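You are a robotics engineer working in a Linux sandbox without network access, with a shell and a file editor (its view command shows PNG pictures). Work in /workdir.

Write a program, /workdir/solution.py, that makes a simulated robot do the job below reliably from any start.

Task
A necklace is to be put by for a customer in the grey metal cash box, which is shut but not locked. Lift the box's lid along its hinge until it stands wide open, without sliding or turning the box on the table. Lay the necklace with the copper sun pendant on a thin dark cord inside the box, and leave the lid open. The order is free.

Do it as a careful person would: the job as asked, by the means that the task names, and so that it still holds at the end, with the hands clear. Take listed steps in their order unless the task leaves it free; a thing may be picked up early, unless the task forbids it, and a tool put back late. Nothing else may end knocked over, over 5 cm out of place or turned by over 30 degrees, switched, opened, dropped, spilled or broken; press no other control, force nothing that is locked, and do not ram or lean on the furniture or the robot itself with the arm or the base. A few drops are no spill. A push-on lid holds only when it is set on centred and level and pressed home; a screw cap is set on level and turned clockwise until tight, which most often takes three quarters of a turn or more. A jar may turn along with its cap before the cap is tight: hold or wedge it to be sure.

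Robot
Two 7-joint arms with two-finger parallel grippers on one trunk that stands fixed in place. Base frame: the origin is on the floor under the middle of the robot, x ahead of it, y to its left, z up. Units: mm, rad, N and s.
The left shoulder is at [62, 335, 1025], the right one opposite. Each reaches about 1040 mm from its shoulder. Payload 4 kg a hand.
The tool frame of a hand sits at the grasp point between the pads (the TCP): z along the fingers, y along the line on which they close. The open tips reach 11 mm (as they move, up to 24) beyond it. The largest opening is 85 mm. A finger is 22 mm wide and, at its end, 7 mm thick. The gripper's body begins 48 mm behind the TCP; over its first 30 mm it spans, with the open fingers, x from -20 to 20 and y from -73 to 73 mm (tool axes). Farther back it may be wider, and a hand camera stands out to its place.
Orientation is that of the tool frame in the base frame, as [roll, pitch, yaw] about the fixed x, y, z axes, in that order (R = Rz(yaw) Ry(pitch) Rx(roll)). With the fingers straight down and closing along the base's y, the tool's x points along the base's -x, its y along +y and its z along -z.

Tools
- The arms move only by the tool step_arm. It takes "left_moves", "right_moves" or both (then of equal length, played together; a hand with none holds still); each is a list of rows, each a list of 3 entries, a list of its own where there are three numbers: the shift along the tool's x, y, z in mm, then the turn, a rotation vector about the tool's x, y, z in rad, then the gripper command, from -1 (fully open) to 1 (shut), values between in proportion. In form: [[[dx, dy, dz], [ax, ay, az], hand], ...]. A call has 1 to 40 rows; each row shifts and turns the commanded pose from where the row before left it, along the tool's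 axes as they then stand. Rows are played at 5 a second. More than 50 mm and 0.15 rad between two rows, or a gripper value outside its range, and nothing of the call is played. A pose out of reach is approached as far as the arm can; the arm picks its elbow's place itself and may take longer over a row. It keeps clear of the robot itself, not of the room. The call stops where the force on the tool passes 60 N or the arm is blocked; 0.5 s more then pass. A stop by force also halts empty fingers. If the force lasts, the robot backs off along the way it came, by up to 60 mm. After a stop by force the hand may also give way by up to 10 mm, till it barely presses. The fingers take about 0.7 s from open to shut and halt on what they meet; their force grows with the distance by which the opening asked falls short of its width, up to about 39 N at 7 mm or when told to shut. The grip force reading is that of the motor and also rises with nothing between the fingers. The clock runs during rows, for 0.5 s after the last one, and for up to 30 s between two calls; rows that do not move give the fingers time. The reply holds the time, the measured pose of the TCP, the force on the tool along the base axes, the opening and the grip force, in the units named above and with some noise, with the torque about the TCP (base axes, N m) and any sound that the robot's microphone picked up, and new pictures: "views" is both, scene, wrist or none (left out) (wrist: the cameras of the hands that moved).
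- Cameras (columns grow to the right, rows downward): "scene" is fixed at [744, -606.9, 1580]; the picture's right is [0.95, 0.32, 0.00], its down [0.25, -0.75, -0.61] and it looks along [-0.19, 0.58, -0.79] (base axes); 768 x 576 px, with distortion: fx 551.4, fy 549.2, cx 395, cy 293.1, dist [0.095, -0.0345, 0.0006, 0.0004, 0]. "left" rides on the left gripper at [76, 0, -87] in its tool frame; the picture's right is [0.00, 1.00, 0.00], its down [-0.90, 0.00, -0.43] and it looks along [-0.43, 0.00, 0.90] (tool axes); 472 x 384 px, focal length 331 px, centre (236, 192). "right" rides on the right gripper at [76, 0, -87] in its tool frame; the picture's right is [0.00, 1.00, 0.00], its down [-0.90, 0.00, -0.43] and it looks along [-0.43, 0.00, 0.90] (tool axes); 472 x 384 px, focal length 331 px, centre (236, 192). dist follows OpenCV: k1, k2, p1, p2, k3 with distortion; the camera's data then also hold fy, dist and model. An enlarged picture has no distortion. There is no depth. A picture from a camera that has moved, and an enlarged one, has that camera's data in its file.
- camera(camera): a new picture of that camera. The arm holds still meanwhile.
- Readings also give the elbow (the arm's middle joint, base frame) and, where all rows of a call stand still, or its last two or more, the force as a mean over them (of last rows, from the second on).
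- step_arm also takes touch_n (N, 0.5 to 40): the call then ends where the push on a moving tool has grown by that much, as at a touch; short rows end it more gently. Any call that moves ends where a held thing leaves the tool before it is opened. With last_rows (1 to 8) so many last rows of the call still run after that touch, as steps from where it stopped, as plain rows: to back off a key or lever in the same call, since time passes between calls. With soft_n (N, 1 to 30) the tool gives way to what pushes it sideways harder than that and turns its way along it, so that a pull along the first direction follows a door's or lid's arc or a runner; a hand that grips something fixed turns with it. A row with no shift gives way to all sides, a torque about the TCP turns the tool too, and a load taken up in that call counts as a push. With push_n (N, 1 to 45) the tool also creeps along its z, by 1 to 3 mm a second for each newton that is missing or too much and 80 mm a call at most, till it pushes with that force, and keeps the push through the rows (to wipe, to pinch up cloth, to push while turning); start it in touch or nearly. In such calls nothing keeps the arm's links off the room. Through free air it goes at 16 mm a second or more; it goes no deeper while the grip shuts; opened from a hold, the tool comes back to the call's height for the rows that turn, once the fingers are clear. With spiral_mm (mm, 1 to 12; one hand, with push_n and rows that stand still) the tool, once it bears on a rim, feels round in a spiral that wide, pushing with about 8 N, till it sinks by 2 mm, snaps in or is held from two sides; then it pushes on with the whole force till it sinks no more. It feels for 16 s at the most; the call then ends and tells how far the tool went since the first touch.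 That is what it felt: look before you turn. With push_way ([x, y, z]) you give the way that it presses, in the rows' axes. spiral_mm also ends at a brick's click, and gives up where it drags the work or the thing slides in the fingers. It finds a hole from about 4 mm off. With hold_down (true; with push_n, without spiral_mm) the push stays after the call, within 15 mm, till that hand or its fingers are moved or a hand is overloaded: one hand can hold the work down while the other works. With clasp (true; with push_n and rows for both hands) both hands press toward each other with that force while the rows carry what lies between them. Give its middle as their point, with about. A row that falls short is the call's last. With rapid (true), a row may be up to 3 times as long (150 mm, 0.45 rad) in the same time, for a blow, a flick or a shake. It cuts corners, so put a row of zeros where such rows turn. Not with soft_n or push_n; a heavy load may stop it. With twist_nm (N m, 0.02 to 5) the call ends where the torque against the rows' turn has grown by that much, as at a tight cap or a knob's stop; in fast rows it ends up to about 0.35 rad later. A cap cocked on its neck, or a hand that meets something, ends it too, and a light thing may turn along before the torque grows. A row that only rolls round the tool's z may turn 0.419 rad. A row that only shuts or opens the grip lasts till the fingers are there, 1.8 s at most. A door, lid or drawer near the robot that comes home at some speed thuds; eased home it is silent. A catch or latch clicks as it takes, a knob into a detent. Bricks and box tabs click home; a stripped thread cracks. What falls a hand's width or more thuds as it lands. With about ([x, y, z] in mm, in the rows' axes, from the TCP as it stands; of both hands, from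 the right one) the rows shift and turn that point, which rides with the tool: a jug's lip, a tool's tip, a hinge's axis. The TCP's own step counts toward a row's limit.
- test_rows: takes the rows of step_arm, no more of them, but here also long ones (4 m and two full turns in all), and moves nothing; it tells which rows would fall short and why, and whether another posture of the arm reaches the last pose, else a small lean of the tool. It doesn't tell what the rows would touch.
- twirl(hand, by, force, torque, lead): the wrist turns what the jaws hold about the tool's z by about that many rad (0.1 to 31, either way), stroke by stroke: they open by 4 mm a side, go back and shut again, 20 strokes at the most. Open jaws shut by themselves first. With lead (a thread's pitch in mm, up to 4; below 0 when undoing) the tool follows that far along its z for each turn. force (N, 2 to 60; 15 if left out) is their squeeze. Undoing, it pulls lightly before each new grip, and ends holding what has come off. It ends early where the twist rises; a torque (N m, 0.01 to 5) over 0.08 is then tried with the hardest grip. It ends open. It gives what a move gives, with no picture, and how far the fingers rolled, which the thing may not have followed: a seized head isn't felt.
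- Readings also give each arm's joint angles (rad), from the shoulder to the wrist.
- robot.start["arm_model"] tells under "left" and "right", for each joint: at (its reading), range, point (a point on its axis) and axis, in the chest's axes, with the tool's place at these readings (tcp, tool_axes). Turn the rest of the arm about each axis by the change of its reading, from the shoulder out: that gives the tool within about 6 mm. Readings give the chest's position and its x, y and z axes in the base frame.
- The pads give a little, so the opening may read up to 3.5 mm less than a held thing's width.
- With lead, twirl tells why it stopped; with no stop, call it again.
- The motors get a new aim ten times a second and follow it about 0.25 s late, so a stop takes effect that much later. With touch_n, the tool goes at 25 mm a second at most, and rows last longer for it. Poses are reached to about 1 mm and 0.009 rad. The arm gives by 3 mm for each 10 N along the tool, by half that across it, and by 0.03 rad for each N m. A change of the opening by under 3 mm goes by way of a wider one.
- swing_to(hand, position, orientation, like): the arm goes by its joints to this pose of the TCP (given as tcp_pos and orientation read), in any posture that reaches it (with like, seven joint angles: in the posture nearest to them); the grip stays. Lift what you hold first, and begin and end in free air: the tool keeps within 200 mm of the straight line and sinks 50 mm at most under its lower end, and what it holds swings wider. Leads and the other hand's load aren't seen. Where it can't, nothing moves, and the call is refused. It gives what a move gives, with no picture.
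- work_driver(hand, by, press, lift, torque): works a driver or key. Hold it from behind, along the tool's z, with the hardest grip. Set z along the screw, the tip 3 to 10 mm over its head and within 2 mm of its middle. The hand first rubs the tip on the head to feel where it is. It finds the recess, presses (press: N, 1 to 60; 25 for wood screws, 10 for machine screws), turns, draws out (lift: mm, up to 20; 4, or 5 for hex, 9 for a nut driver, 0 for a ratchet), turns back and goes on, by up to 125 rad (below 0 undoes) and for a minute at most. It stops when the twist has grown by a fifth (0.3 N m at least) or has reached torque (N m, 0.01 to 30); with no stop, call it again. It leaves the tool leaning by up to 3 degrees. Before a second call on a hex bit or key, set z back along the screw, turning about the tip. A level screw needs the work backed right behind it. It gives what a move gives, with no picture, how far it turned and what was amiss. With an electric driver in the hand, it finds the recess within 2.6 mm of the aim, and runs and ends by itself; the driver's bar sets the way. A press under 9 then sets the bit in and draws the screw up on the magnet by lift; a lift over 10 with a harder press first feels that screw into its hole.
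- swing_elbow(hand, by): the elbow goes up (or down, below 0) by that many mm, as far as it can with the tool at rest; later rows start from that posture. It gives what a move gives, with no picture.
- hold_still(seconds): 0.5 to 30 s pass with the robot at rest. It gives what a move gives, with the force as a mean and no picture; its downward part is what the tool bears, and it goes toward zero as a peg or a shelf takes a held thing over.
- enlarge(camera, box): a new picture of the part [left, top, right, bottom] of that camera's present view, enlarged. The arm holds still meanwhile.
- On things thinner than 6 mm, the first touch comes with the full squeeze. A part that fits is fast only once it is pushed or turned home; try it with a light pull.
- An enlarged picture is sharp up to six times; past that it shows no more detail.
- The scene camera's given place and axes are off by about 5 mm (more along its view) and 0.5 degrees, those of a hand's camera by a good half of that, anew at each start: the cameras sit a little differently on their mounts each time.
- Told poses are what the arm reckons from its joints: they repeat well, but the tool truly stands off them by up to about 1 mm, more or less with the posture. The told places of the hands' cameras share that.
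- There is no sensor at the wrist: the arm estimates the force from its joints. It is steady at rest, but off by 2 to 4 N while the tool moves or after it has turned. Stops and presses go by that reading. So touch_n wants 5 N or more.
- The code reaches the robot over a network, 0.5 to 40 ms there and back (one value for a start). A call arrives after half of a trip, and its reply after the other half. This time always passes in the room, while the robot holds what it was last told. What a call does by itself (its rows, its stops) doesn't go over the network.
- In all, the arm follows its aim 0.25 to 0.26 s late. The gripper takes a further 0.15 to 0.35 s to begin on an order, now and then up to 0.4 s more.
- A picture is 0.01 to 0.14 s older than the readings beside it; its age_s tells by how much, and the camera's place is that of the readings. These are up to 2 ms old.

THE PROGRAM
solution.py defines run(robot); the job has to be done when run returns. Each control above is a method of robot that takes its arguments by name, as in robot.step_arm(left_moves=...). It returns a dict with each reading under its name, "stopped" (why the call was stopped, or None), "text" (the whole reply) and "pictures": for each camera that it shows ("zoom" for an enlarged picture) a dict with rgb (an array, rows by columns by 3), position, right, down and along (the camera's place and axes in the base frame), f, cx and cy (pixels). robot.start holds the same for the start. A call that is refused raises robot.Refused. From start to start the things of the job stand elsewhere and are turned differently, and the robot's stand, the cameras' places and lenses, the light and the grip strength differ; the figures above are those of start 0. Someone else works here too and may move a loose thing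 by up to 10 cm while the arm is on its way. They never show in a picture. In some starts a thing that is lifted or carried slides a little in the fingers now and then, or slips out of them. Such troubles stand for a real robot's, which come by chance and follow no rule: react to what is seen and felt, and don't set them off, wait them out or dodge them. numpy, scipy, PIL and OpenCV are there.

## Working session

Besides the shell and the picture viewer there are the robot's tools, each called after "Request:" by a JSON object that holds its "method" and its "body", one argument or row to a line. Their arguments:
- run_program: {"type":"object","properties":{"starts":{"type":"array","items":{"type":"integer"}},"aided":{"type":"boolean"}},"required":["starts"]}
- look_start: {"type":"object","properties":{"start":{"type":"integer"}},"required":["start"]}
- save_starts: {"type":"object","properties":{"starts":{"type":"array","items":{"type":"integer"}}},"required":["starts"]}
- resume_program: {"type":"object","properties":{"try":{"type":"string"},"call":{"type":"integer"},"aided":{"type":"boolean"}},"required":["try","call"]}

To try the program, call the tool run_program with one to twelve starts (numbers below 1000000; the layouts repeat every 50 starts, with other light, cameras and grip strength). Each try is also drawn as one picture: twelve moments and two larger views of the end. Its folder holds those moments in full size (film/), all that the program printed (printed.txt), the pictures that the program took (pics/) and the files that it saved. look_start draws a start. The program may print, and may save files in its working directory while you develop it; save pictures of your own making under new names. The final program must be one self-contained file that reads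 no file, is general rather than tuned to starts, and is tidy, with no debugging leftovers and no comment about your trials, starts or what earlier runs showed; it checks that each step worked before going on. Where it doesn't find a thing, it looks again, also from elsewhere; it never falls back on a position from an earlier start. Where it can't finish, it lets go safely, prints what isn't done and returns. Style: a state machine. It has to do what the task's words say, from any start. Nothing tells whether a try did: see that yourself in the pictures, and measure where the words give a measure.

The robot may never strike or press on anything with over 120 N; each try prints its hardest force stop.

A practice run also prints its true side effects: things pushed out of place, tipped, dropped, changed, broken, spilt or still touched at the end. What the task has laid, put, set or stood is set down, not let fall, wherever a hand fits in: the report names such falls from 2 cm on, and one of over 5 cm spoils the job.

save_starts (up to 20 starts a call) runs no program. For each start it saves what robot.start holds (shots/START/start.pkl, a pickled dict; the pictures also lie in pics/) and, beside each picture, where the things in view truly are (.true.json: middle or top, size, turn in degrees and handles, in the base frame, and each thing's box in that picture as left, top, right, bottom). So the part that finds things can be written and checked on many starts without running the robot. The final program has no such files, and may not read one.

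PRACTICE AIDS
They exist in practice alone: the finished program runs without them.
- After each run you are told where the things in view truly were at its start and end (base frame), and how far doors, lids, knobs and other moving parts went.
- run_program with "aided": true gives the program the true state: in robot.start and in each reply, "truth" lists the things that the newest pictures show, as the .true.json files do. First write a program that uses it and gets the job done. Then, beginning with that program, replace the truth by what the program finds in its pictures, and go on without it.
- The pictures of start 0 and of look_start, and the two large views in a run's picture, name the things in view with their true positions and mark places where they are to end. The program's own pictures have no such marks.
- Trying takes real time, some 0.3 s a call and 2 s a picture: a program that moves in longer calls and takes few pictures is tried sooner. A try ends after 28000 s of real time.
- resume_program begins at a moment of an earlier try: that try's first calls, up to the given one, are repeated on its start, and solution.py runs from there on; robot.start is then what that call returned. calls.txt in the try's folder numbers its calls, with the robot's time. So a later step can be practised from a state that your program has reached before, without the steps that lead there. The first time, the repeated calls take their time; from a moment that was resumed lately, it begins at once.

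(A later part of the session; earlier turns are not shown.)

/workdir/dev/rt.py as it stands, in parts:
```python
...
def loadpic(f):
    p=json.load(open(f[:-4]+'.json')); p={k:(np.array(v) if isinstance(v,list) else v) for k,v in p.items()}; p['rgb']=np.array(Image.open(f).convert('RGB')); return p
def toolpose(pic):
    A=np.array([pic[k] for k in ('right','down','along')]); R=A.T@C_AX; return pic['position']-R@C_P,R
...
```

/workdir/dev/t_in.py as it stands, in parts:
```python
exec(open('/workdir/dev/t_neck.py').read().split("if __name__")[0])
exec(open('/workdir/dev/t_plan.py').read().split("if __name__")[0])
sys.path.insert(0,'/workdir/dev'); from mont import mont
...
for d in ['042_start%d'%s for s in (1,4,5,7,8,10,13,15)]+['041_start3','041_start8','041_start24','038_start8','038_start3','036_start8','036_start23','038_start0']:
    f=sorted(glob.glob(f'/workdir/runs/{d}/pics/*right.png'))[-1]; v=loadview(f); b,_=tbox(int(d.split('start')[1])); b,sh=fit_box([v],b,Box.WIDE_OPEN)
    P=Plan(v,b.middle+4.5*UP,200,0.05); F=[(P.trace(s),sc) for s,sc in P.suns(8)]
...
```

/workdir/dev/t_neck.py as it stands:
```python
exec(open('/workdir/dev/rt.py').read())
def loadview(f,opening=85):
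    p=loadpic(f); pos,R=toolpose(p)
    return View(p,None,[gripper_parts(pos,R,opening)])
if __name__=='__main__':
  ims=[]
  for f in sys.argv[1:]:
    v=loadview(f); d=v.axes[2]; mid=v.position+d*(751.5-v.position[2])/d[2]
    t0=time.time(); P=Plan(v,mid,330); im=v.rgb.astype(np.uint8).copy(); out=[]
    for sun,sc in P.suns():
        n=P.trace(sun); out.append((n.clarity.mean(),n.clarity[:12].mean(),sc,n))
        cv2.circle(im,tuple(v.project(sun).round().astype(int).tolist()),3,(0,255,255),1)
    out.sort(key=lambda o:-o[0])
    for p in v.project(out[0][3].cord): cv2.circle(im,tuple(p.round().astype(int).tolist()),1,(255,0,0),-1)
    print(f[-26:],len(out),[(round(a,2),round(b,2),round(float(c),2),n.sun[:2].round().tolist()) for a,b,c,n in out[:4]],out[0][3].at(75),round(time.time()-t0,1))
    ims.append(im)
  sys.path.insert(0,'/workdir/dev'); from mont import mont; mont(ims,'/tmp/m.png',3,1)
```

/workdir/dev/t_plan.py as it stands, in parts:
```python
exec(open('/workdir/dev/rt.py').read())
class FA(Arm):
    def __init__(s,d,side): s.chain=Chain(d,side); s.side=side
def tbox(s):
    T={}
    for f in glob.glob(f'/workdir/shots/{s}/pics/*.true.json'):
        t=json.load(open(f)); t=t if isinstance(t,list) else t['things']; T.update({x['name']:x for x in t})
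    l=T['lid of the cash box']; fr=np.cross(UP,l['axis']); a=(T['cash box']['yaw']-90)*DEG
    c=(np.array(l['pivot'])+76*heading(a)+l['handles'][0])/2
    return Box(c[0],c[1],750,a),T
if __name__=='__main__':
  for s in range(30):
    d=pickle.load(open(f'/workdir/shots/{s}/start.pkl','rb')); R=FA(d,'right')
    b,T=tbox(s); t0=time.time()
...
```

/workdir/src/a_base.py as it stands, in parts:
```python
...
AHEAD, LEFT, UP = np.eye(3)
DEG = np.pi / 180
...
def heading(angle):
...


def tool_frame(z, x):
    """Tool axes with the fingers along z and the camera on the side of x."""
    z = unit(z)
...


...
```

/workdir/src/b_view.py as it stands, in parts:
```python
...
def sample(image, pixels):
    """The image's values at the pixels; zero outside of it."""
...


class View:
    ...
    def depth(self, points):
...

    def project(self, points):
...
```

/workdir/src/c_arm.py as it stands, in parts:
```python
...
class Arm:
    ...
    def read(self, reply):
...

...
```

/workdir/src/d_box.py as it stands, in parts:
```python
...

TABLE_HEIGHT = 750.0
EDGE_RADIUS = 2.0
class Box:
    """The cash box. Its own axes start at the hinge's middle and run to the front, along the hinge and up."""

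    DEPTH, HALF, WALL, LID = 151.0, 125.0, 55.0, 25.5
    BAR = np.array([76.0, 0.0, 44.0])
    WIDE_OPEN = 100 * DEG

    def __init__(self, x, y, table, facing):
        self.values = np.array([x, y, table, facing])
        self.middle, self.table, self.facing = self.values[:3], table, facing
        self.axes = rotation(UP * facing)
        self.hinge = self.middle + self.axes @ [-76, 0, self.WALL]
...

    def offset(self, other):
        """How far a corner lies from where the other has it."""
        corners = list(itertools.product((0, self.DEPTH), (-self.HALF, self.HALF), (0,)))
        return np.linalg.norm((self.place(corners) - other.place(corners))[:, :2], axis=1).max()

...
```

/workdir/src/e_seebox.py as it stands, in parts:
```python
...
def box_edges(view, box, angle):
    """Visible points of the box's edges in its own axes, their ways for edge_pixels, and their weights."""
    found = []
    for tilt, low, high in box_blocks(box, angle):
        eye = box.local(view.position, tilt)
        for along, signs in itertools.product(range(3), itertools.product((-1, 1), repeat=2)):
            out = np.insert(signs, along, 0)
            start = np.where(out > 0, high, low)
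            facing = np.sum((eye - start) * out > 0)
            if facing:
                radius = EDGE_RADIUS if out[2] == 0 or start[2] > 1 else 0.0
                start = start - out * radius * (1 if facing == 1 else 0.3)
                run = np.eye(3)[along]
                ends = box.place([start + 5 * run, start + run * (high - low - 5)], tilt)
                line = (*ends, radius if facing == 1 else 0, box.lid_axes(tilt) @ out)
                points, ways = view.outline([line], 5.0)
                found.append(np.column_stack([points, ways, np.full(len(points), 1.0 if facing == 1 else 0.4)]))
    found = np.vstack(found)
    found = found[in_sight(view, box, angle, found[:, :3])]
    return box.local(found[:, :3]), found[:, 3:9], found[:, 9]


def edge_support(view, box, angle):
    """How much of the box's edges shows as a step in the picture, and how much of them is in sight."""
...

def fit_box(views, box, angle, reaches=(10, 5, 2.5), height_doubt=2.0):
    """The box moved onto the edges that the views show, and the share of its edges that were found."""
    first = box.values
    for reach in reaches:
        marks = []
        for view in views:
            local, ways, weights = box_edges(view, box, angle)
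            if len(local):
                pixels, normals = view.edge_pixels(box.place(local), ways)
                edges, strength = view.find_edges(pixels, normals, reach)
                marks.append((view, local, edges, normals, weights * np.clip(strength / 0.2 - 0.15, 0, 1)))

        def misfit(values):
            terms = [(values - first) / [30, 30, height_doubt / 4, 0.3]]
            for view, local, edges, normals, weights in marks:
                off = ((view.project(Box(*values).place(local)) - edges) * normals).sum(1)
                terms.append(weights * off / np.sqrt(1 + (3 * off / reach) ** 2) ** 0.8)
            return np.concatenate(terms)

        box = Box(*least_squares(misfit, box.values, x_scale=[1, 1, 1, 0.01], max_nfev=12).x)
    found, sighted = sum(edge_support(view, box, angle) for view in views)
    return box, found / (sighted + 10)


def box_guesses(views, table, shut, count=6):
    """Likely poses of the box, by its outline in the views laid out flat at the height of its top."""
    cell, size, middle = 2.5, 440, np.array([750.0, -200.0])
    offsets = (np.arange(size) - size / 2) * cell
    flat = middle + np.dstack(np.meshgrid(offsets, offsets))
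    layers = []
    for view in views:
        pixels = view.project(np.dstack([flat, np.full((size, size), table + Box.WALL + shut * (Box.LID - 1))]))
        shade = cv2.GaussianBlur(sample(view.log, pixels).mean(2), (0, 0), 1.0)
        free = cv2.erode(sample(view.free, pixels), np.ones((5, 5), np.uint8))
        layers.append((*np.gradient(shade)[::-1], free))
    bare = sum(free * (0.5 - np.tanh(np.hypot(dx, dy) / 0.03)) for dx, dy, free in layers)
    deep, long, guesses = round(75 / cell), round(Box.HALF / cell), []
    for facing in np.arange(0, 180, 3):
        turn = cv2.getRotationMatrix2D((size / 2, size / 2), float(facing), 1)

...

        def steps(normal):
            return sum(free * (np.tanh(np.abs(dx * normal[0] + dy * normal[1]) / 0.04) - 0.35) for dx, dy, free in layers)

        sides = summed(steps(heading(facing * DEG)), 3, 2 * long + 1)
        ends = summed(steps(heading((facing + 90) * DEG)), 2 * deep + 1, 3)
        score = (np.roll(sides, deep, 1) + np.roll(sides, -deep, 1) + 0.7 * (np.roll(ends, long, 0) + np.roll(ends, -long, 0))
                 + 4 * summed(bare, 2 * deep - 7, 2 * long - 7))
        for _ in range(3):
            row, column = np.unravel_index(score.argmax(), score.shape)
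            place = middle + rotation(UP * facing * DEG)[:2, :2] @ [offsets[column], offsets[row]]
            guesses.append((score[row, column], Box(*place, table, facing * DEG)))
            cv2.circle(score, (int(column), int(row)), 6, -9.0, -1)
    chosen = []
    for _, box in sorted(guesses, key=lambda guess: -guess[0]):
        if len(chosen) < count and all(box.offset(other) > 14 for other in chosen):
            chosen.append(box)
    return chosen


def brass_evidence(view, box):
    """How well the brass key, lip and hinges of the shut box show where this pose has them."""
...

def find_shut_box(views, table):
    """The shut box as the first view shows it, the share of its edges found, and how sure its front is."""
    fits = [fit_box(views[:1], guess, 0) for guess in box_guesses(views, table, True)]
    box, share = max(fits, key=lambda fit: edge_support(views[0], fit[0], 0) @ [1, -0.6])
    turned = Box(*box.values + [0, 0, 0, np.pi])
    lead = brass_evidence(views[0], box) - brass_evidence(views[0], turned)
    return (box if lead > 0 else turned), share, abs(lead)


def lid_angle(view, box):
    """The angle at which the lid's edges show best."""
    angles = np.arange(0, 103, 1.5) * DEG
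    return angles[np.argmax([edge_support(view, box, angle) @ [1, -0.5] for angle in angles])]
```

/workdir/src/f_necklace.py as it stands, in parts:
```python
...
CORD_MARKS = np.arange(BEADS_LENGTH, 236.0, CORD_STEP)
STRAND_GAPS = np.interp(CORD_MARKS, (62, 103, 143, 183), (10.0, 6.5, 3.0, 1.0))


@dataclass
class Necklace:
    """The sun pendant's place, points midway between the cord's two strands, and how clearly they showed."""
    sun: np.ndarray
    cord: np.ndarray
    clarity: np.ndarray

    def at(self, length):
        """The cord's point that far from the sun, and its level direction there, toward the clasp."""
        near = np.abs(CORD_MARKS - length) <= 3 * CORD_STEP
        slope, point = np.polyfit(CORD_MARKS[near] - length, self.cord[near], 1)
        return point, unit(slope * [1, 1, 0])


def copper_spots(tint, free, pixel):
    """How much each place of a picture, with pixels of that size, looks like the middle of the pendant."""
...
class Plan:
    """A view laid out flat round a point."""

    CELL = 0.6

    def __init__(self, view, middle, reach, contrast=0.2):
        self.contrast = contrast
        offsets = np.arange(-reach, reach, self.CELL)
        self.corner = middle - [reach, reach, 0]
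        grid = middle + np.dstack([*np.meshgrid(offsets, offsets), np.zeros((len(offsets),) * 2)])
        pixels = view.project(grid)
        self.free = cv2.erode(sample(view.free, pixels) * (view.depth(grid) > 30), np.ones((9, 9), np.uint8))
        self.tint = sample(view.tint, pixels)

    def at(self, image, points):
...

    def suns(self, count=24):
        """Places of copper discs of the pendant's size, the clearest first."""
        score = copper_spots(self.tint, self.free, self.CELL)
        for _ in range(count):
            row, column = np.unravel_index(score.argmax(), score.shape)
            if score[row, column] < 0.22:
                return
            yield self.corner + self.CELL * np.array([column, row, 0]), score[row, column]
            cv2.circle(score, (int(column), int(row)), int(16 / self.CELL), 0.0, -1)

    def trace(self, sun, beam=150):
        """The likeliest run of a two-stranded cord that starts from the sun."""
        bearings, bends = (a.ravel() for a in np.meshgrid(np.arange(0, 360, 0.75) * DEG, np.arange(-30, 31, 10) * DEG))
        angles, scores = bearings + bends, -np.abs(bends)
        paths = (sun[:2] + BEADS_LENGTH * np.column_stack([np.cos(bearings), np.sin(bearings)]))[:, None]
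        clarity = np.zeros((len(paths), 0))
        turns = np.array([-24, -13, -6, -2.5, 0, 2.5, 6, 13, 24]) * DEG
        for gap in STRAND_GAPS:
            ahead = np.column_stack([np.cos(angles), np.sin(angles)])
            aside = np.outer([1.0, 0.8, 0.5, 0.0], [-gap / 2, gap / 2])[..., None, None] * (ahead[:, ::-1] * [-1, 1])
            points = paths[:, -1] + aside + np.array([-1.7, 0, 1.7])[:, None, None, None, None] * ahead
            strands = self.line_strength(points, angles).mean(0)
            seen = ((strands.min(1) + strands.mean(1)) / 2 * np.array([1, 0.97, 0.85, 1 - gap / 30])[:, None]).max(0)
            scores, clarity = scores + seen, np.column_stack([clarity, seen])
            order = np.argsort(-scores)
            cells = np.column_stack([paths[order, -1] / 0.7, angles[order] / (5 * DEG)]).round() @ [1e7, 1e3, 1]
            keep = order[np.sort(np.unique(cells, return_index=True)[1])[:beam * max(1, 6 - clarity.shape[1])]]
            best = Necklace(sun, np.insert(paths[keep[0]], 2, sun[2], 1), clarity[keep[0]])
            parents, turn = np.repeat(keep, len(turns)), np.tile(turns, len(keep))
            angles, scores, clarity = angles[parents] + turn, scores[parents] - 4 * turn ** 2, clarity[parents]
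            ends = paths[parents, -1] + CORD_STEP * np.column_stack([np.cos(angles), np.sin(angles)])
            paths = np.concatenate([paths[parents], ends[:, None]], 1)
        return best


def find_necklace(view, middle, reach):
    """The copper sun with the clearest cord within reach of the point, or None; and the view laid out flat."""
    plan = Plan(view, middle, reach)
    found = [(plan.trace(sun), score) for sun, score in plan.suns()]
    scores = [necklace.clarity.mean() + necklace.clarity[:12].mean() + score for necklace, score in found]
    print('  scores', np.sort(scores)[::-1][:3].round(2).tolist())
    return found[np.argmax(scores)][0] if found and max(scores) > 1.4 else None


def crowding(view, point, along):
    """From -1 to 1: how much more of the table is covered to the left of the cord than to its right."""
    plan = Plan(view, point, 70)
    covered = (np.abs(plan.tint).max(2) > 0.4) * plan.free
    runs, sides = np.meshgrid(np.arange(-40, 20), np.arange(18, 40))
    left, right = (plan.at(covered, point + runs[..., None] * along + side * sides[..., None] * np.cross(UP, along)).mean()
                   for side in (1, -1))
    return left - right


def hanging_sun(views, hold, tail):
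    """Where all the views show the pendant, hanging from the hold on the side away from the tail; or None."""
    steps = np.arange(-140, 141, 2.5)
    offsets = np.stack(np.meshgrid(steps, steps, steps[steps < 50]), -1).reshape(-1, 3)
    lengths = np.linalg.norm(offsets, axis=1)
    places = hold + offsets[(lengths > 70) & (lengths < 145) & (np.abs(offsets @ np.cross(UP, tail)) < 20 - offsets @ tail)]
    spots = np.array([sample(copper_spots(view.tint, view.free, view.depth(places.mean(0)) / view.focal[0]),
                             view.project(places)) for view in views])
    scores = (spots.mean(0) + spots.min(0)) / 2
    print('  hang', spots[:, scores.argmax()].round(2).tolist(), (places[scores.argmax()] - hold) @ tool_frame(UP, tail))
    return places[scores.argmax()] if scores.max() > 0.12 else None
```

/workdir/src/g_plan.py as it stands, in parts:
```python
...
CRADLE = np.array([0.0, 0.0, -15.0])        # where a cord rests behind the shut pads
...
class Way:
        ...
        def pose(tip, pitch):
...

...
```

View /tmp/m.png

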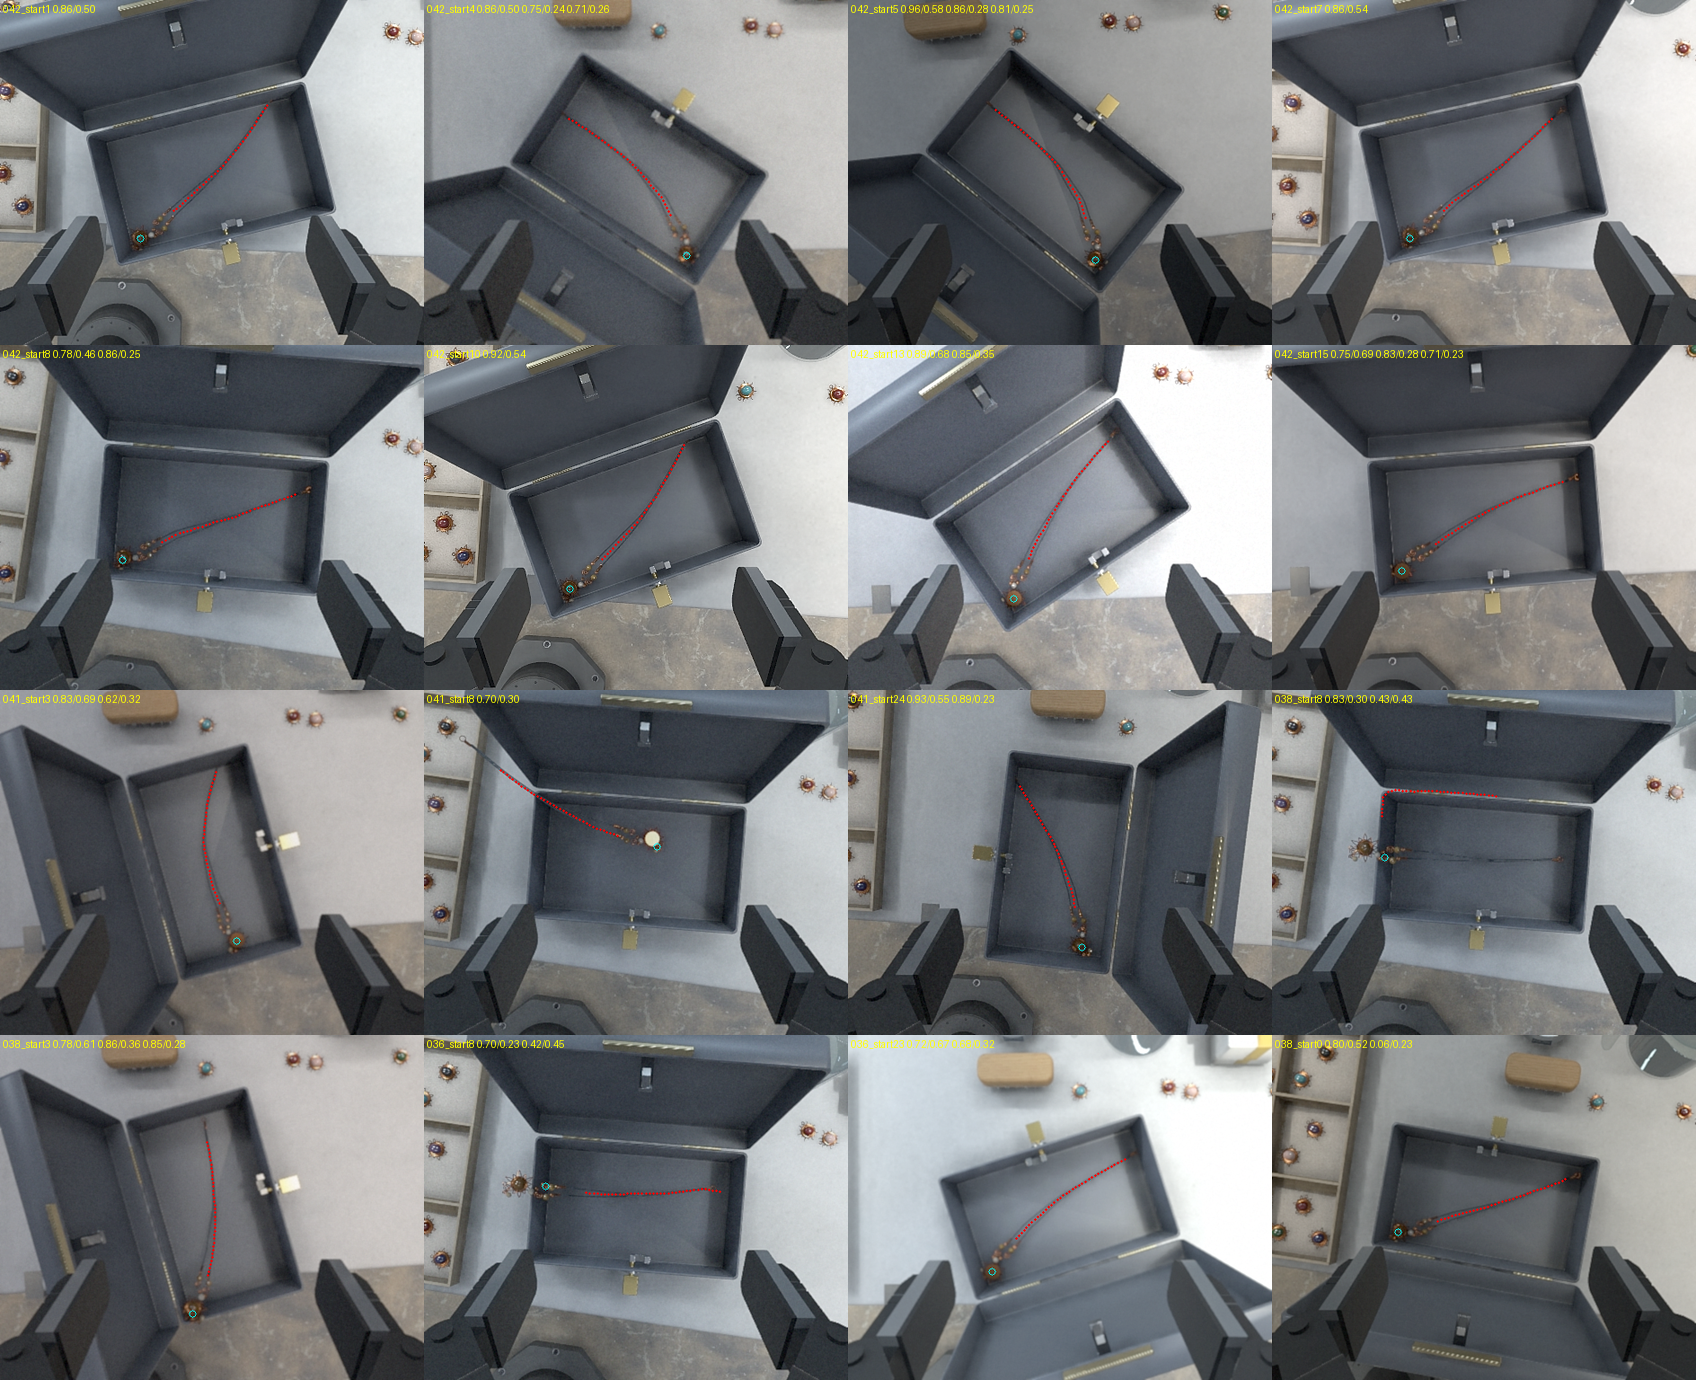

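```bash
cd /workdir; cp -r src /tmp/src_042; python3 - <<'E'
s=open('src/f_necklace.py').read()
s=s.replace('''    """The sun pendant's place, points midway between the cord's two strands, and how clearly they showed."""
    sun: np.ndarray
    cord: np.ndarray
    clarity: np.ndarray
''','''    """The sun pendant's place and likeness, points midway between the cord's strands, and how clearly they showed."""
    sun: np.ndarray
    likeness: float
    cord: np.ndarray
    clarity: np.ndarray

    @property
    def score(self):
        """High where a copper disc leads into two strands that draw together."""
        return self.likeness + 2 * self.clarity[CORD_MARKS <= 140].mean()
''')
s=s.replace('''    """A view laid out flat round a point."""''','''    """A view laid out flat round a point. Cords are sought where it is free, at the given contrast."""''')
s=s.replace('''        self.tint = sample(view.tint, pixels)
''','''        self.grid, self.tint = grid, sample(view.tint, pixels)
''')
i=s.index("    def suns(self"); j=s.index("    def trace")
s=s[:i]+'''    def suns(self, count):
        """Places of copper discs of the pendant's size with their likeness, the clearest first."""
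        score, found = copper_spots(self.tint, self.free, self.CELL), []
        while len(found) < count and score.max() > 0.2:
            row, column = np.unravel_index(score.argmax(), score.shape)
            found.append((self.grid[row, column], float(score[row, column])))
            cv2.circle(score, (int(column), int(row)), int(16 / self.CELL), 0.0, -1)
        return found

'''+s[j:]
s=s.replace("def trace(self, sun, beam=150)","def trace(self, sun, likeness, beam=150)").replace("Necklace(sun, np.insert","Necklace(sun, likeness, np.insert")
i=s.index("def find_necklace"); j=s.index("def crowding")
s=s[:i]+'''def necklace_guesses(view, middle, reach):
    """What may be the necklace on the table within reach of the point, the likeliest first."""
    plan = Plan(view, np.append(middle[:2], TABLE + 1.5), reach)
    return sorted((plan.trace(*sun) for sun in plan.suns(24)), key=lambda necklace: -necklace.score)


def necklace_on_floor(view, box):
    """The necklace as if it lay on the box's floor, or None."""
    plan = Plan(view, box.middle + (Box.FLOOR + 1.5) * UP, 230, contrast=0.05)
    suns = [sun for sun in plan.suns(24) if box.beyond_walls(sun[0]) < 70]
    plan.free = plan.free * (box.beyond_walls(plan.grid) < -4)
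    best = max((plan.trace(*sun) for sun in suns), key=lambda found: found.likeness + found.clarity.mean(), default=None)
    return best if best and np.sum(best.clarity > 0.6) >= 12 else None


def necklace_in_box(views, box):
    """The necklace with the true height of its cord, from two views into the box; or None."""
    first, second = (necklace_on_floor(view, box) for view in views)
    if not first or not second:
        return None
    dense = np.vstack([np.linspace(a, b, 5) for a, b in zip(second.cord, second.cord[1:])])
    nearest = np.linalg.norm(first.cord[:, None] - dense, axis=2).argmin(1)
    apart = np.linalg.norm(first.cord - dense[nearest], axis=1, keepdims=True)
    share = apart / (apart + np.linalg.norm(views[0].position - views[1].position))
    cord = ((1 - share) * (first.cord + dense[nearest]) + share * (views[0].position + views[1].position)) / 2
    matched = (nearest > 0) & (nearest < len(dense) - 1)
    return Necklace(first.sun, first.likeness, cord, matched * np.minimum(first.clarity, second.clarity[nearest // 5]))


def cord_in_hand(view, pose):
    """Whether a hand's own camera sees a dark cord run out from behind its shut pads."""
    column, row = view.project(pose[0] + pose[1] @ (CRADLE + 11 * AHEAD))
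    slope, bend, rise = np.meshgrid(np.arange(-0.4, 0.4, 0.01), np.arange(-6, 7) * 1e-4, np.arange(130, row - 2, 4))
    pixels = np.stack([column + (slope + bend * (rise - 200)) * rise, row - rise], -1)
    shade = cv2.GaussianBlur(view.log.mean(2), (0, 0), 2.0)
    left, middle, right = (sample(shade, pixels + [aside, 0]) for aside in (-13, 0, 13))
    return np.clip((np.minimum(left, right) - middle) / 0.4, 0, 1).mean(-1).max()


'''+s[j:]
i=s.index("def hanging_sun")
s=s[:i]+'''def hanging_sun(views, hold, tail):
    """Where all the views show the pendant, hanging from the hold on the side away from the tail; or None."""
    offsets = np.mgrid[-180:10:2.5, -80:81:2.5, -180:40:2.5].reshape(3, -1).T
    lengths = np.linalg.norm(offsets, axis=1)
    offsets = offsets[(lengths > 55) & (lengths < 180) & (np.abs(offsets[:, 1]) < 20 - offsets[:, 0])]
    places = hold + offsets @ tool_frame(UP, tail).T
    spots = np.array([sample(copper_spots(view.tint, view.free, view.depth(places.mean(0)) / view.focal[0]),
                             view.project(places)) for view in views])
    scores = (spots.mean(0) + spots.min(0)) / 2
    note('hang', spots[:, scores.argmax()], offsets[scores.argmax()])
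    return places[scores.argmax()] if scores.max() > 0.14 else None


'''
s=s.replace("STRAND_GAPS = np.interp(CORD_MARKS, (62, 103, 143, 183), (10.0, 6.5, 3.0, 1.0))\n","STRAND_GAPS = np.interp(CORD_MARKS, (62, 103, 143, 183), (10.0, 6.5, 3.0, 1.0))\nCRADLE = np.array([0.0, 0.0, -15.0])        # where a cord rests behind the shut pads, in the tool's axes\n")
open('src/f_necklace.py','w').write(s)

s=open('src/d_box.py').read()
s=s.replace("TABLE_HEIGHT = 750.0","TABLE = 750.0              # the height of its top")
s=s.replace("DEPTH, HALF, WALL, LID = 151.0, 125.0, 55.0, 25.5","DEPTH, HALF, WALL, LID, FLOOR = 151.0, 125.0, 55.0, 25.5, 3.0")
s=s.replace('''    def offset(self, other):''','''    def turned_round(self):
        return Box(*self.values + [0, 0, 0, np.pi])

    def beyond_walls(self, points):
        """How far outside of the box the points lie, seen from above; below zero inside."""
        return (np.abs((points - self.middle) @ self.axes)[..., :2] - [self.DEPTH / 2, self.HALF]).max(-1)

    def offset(self, other):''')
open('src/d_box.py','w').write(s)

s=open('src/e_seebox.py').read()
i=s.index("def find_shut_box")
s=s[:i]+'''def lid_angle(view, box):
    """The angle at which the lid's edges show best. A lid that is less than half open falls shut."""
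    angles = np.append(0, np.arange(46, 101, 1.5)) * DEG
    return angles[np.argmax([edge_support(view, box, angle) @ [1, -0.5] for angle in angles])]


def see_box(view, known):
    """The box that best explains the view, its lid's angle, and the share of its edges that were found."""
    def best(guesses):
        boxes = [(fit_box([view], guess, angle), angle) for guess, angle in guesses]
        box = max(boxes, key=lambda fit: edge_support(view, *fit) @ [1, -0.6])[0]
        angle = lid_angle(view, box) if known else 0.0
        return box, angle, edge_share(view, box, angle)

    guesses = [(known, angle) for angle in (Box.WIDE_OPEN, lid_angle(view, known))] if known else []
    box, angle, share = best(guesses) if known else (None, 0.0, 0.0)
    if share < 0.7:
        guesses += [(guess, 0.0) for guess in box_guesses([view], Box.WALL + Box.LID - 1)]
        for guess in box_guesses([view], Box.WALL) if known else []:
            guesses += [(guess, Box.WIDE_OPEN), (guess.turned_round(), Box.WIDE_OPEN)]
        box, angle, share = best(guesses)
    if angle == 0:
        lead = brass_evidence(view, box) - brass_evidence(view, box.turned_round())
        box, share = box if lead > 0 else box.turned_round(), min(share, 0.5 + abs(lead) / 2)
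    return box, angle, share


'''
s=s.replace('''def fit_box(views, box, angle, reaches=(10, 5, 2.5), height_doubt=2.0):
    """The box moved onto the edges that the views show, and the share of its edges that were found."""''','''def edge_share(view, box, angle):
    found, sighted = edge_support(view, box, angle)
    return found / (sighted + 10)


def fit_box(views, box, angle):
    """The box moved onto the edges that the views show."""''')
s=s.replace("for reach in reaches:","for reach in (10, 5, 2.5):").replace("height_doubt / 4","0.5")
s=s.replace('''    found, sighted = sum(edge_support(view, box, angle) for view in views)
    return box, found / (sighted + 10)
''','''    return box
''')
s=s.replace("first = box.values\n","first = np.array([*box.middle[:2], TABLE, box.facing])\n")
s=s.replace("def box_guesses(views, table, shut, count=6):","def box_guesses(views, height, count=6):").replace("table + Box.WALL + shut * (Box.LID - 1)","TABLE + height").replace("Box(*place, table, facing * DEG)","Box(*place, TABLE, facing * DEG)")
open('src/e_seebox.py','w').write(s)
E
cat >> dev/rt.py <<'E'
def note(*a): pass
E
cat > dev/t_see.py <<'E'
exec(open('/workdir/dev/t_neck.py').read().split("if __name__")[0])
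exec(open('/workdir/dev/t_plan.py').read().split("if __name__")[0])
rng=np.random.default_rng(0)
for d in sorted(glob.glob('/workdir/runs/04[12]*')):
    s=int(d.split('start')[1]); b,_=tbox(s); fs=sorted(glob.glob(d+'/pics/*right.png'))
    if s in (2,6,12): continue
    out=[]
    for f in (fs[3],fs[-5 if '041' in d else -4],fs[-1]):
        v=loadview(f); a=rng.uniform(0,6.3)
        for k in (b,Box(*b.values+[*(rng.uniform(20,100)*heading(a)),rng.uniform(-.3,.3)])):
            t0=time.time(); B,an,sh=see_box(v,k); out.append(f'{B.offset(b):.0f}mm {an/DEG:.0f} {sh:.2f} ({edge_share(v,fit_box([v],k,an),an):.2f})')
    print(d[-11:],' | '.join(out),f'{time.time()-t0:.1f}s')
    print('      cord',[round(float(cord_in_hand(loadview(f,0),toolpose(loadpic(f)))),2) for f in fs[2:]])
E
python3 dev/t_see.py
```

```text
041_start17 3mm 0 0.93 (0.93) | 3mm 0 0.93 (0.57) | 3mm 100 0.69 (0.69) | 2mm 100 0.69 (0.23) | 3mm 100 0.75 (0.75) | 3mm 100 0.75 (0.16) 1.9s
      cord [0.21, 0.14, 0.34, 0.33, 1.0, 0.89, 0.34, 0.28]
041_start24 2mm 0 0.94 (0.94) | 2mm 0 0.94 (0.13) | 4mm 100 0.78 (0.78) | 4mm 100 0.78 (0.30) | 4mm 100 0.91 (0.91) | 430mm 72 0.60 (0.17) 1.6s
      cord [0.11, 0.08, 0.09, 0.17, 0.87, 0.6, 0.37, 0.21]
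/041_start3 3mm 0 0.93 (0.93) | 3mm 0 0.93 (0.17) | 6mm 100 0.77 (0.77) | 396mm 0 0.32 (0.23) | 6mm 100 0.85 (0.85) | 158mm 0 0.39 (0.20) 1.5s
      cord [0.18, 0.13, 0.18, 0.28, 0.99, 0.64, 0.47, 0.29]
/041_start8 5mm 0 0.91 (0.91) | 5mm 0 0.91 (0.35) | 7mm 100 0.91 (0.91) | 7mm 100 0.90 (0.19) | 6mm 100 0.80 (0.80) | 6mm 100 0.80 (0.23) 1.4s
      cord [0.18, 0.12, 0.33, 0.1, 0.95, 0.67, 0.36, 0.07]
/042_start1 5mm 0 0.93 (0.93) | 5mm 0 0.93 (0.22) | 7mm 100 0.92 (0.92) | 7mm 100 0.92 (0.31) | 8mm 100 0.82 (0.82) | 399mm 0 0.48 (0.22) 1.4s
      cord [0.2, 0.09, 0.46, 0.4, 0.95, 0.6, 0.17]
042_start10 3mm 0 0.92 (0.92) | 3mm 0 0.92 (0.13) | 5mm 100 0.78 (0.78) | 5mm 100 0.83 (0.24) | 6mm 100 0.73 (0.73) | 402mm 0 0.44 (0.25) 1.8s
      cord [0.27, 0.12, 0.52, 0.37, 0.99, 0.61, 0.23]
042_start13 3mm 0 0.94 (0.94) | 3mm 0 0.94 (0.57) | 6mm 100 0.77 (0.77) | 414mm 0 0.24 (0.22) | 3mm 100 0.72 (0.72) | 393mm 0 0.43 (0.21) 1.7s
      cord [0.09, 0.11, 0.32, 0.41, 1.0, 1.0, 0.27]
042_start15 2mm 0 0.93 (0.93) | 2mm 0 0.93 (0.08) | 2mm 100 0.90 (0.90) | 428mm 100 0.46 (0.30) | 1mm 100 0.82 (0.82) | 412mm 46 0.47 (0.15) 1.8s
      cord [0.18, 0.1, 0.21, 0.04, 1.0, 0.6, 0.08]
/042_start4 3mm 0 0.92 (0.92) | 3mm 0 0.92 (0.26) | 9mm 100 0.74 (0.74) | 459mm 100 0.41 (0.23) | 8mm 100 0.73 (0.73) | 399mm 48 0.47 (0.09) 1.2s
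      cord [0.09, 0.08, 0.17, 0.15, 0.95, 0.58, 0.18]
/042_start5 4mm 0 0.93 (0.93) | 4mm 0 0.93 (0.09) | 6mm 100 0.82 (0.82) | 364mm 52 0.30 (0.19) | 5mm 100 0.85 (0.85) | 400mm 54 0.38 (0.23) 1.6s
      cord [0.06, 0.12, 0.26, 0.22, 0.96, 0.59, 0.26]
/042_start7 5mm 0 0.92 (0.92) | 5mm 0 0.92 (0.14) | 5mm 100 0.86 (0.86) | 5mm 100 0.86 (0.16) | 5mm 100 0.90 (0.90) | 406mm 0 0.40 (0.19) 2.0s
      cord [0.16, 0.05, 0.26, 0.33, 0.99, 0.53, 0.08]
/042_start8 5mm 0 0.91 (0.91) | 5mm 0 0.91 (0.09) | 7mm 100 0.89 (0.89) | 7mm 100 0.89 (0.28) | 6mm 100 0.84 (0.84) | 6mm 100 0.83 (0.19) 1.8s
      cord [0.18, 0.12, 0.34, 0.09, 0.95, 0.61, 0.08]
/042_start9 3mm 0 0.93 (0.93) | 3mm 0 0.93 (0.36) | 2mm 0 0.92 (0.92) | 2mm 0 0.92 (0.16) | 6mm 100 0.86 (0.86) | 418mm 55 0.43 (0.19) 1.9s
      cord [0.22, 0.1, 0.32, 0.08]
```

```bash
cd /workdir; python3 - <<'E'
s=open('src/e_seebox.py').read()
s=s.replace('''def box_guesses(views, height, count=6):
    """Likely poses of the box, by its outline in the views laid out flat at the height of its top."""
    cell, size, middle = 2.5, 440, np.array([750.0, -200.0])
''','''def box_guesses(views, height, middle=(750, -200), reach=480, count=6):
    """Likely poses of the box within reach of the point, by its outline in the views laid flat at that height."""
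    cell, size = 2.5, round((reach + 140) / 1.25)
''')
s=s.replace('''        for _ in range(3):
            row, column = np.unravel_index(score.argmax(), score.shape)''','''        score[np.hypot(*np.meshgrid(offsets, offsets)) > reach] = -9
        for _ in range(3):
            row, column = np.unravel_index(score.argmax(), score.shape)''')
s=s.replace("box_guesses([view], Box.WALL) if known","box_guesses([view], Box.WALL, known.middle[:2], 120) if known")
open('src/e_seebox.py','w').write(s)
E
python3 dev/t_see.py | grep -v cord
```

```text
041_start17 3mm 0 0.93 (0.93) | 3mm 0 0.93 (0.57) | 3mm 100 0.69 (0.69) | 3mm 100 0.69 (0.23) | 3mm 100 0.75 (0.75) | 3mm 100 0.74 (0.16) 2.1s
041_start24 2mm 0 0.94 (0.94) | 2mm 0 0.94 (0.13) | 4mm 100 0.78 (0.78) | 4mm 100 0.78 (0.30) | 4mm 100 0.91 (0.91) | 430mm 72 0.60 (0.17) 2.0s
/041_start3 3mm 0 0.93 (0.93) | 3mm 0 0.93 (0.17) | 6mm 100 0.77 (0.77) | 6mm 100 0.77 (0.23) | 6mm 100 0.85 (0.85) | 158mm 0 0.39 (0.20) 1.8s
/041_start8 5mm 0 0.91 (0.91) | 5mm 0 0.91 (0.35) | 7mm 100 0.91 (0.91) | 7mm 100 0.91 (0.19) | 6mm 100 0.80 (0.80) | 6mm 100 0.80 (0.23) 1.9s
/042_start1 5mm 0 0.93 (0.93) | 5mm 0 0.93 (0.22) | 7mm 100 0.92 (0.92) | 7mm 100 0.92 (0.31) | 8mm 100 0.82 (0.82) | 8mm 100 0.83 (0.15) 1.3s
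042_start10 3mm 0 0.92 (0.92) | 3mm 0 0.92 (0.13) | 5mm 100 0.78 (0.78) | 5mm 100 0.82 (0.24) | 6mm 100 0.73 (0.73) | 6mm 100 0.74 (0.26) 1.4s
042_start13 3mm 0 0.94 (0.94) | 3mm 0 0.94 (0.57) | 6mm 100 0.77 (0.77) | 6mm 100 0.78 (0.21) | 3mm 100 0.72 (0.72) | 293mm 100 0.65 (0.27) 1.4s
042_start15 2mm 0 0.93 (0.93) | 2mm 0 0.93 (0.08) | 2mm 100 0.90 (0.90) | 2mm 100 0.90 (0.30) | 1mm 100 0.82 (0.82) | 1mm 100 0.82 (0.13) 1.2s
/042_start4 3mm 0 0.92 (0.92) | 3mm 0 0.92 (0.26) | 9mm 100 0.74 (0.74) | 9mm 100 0.74 (0.23) | 8mm 100 0.73 (0.73) | 434mm 52 0.35 (0.09) 1.6s
/042_start5 4mm 0 0.93 (0.93) | 4mm 0 0.93 (0.09) | 6mm 100 0.82 (0.82) | 6mm 100 0.82 (0.13) | 5mm 100 0.85 (0.85) | 400mm 54 0.38 (0.23) 1.9s
/042_start7 5mm 0 0.92 (0.92) | 5mm 0 0.92 (0.14) | 5mm 100 0.86 (0.86) | 5mm 100 0.86 (0.16) | 5mm 100 0.90 (0.90) | 5mm 100 0.90 (0.14) 2.0s
/042_start8 5mm 0 0.91 (0.91) | 5mm 0 0.91 (0.09) | 7mm 100 0.89 (0.89) | 7mm 100 0.89 (0.28) | 6mm 100 0.84 (0.84) | 6mm 100 0.83 (0.19) 1.9s
/042_start9 3mm 0 0.93 (0.93) | 3mm 0 0.93 (0.36) | 2mm 0 0.92 (0.92) | 2mm 0 0.92 (0.16) | 6mm 100 0.86 (0.86) | 6mm 100 0.86 (0.26) 1.8s
```

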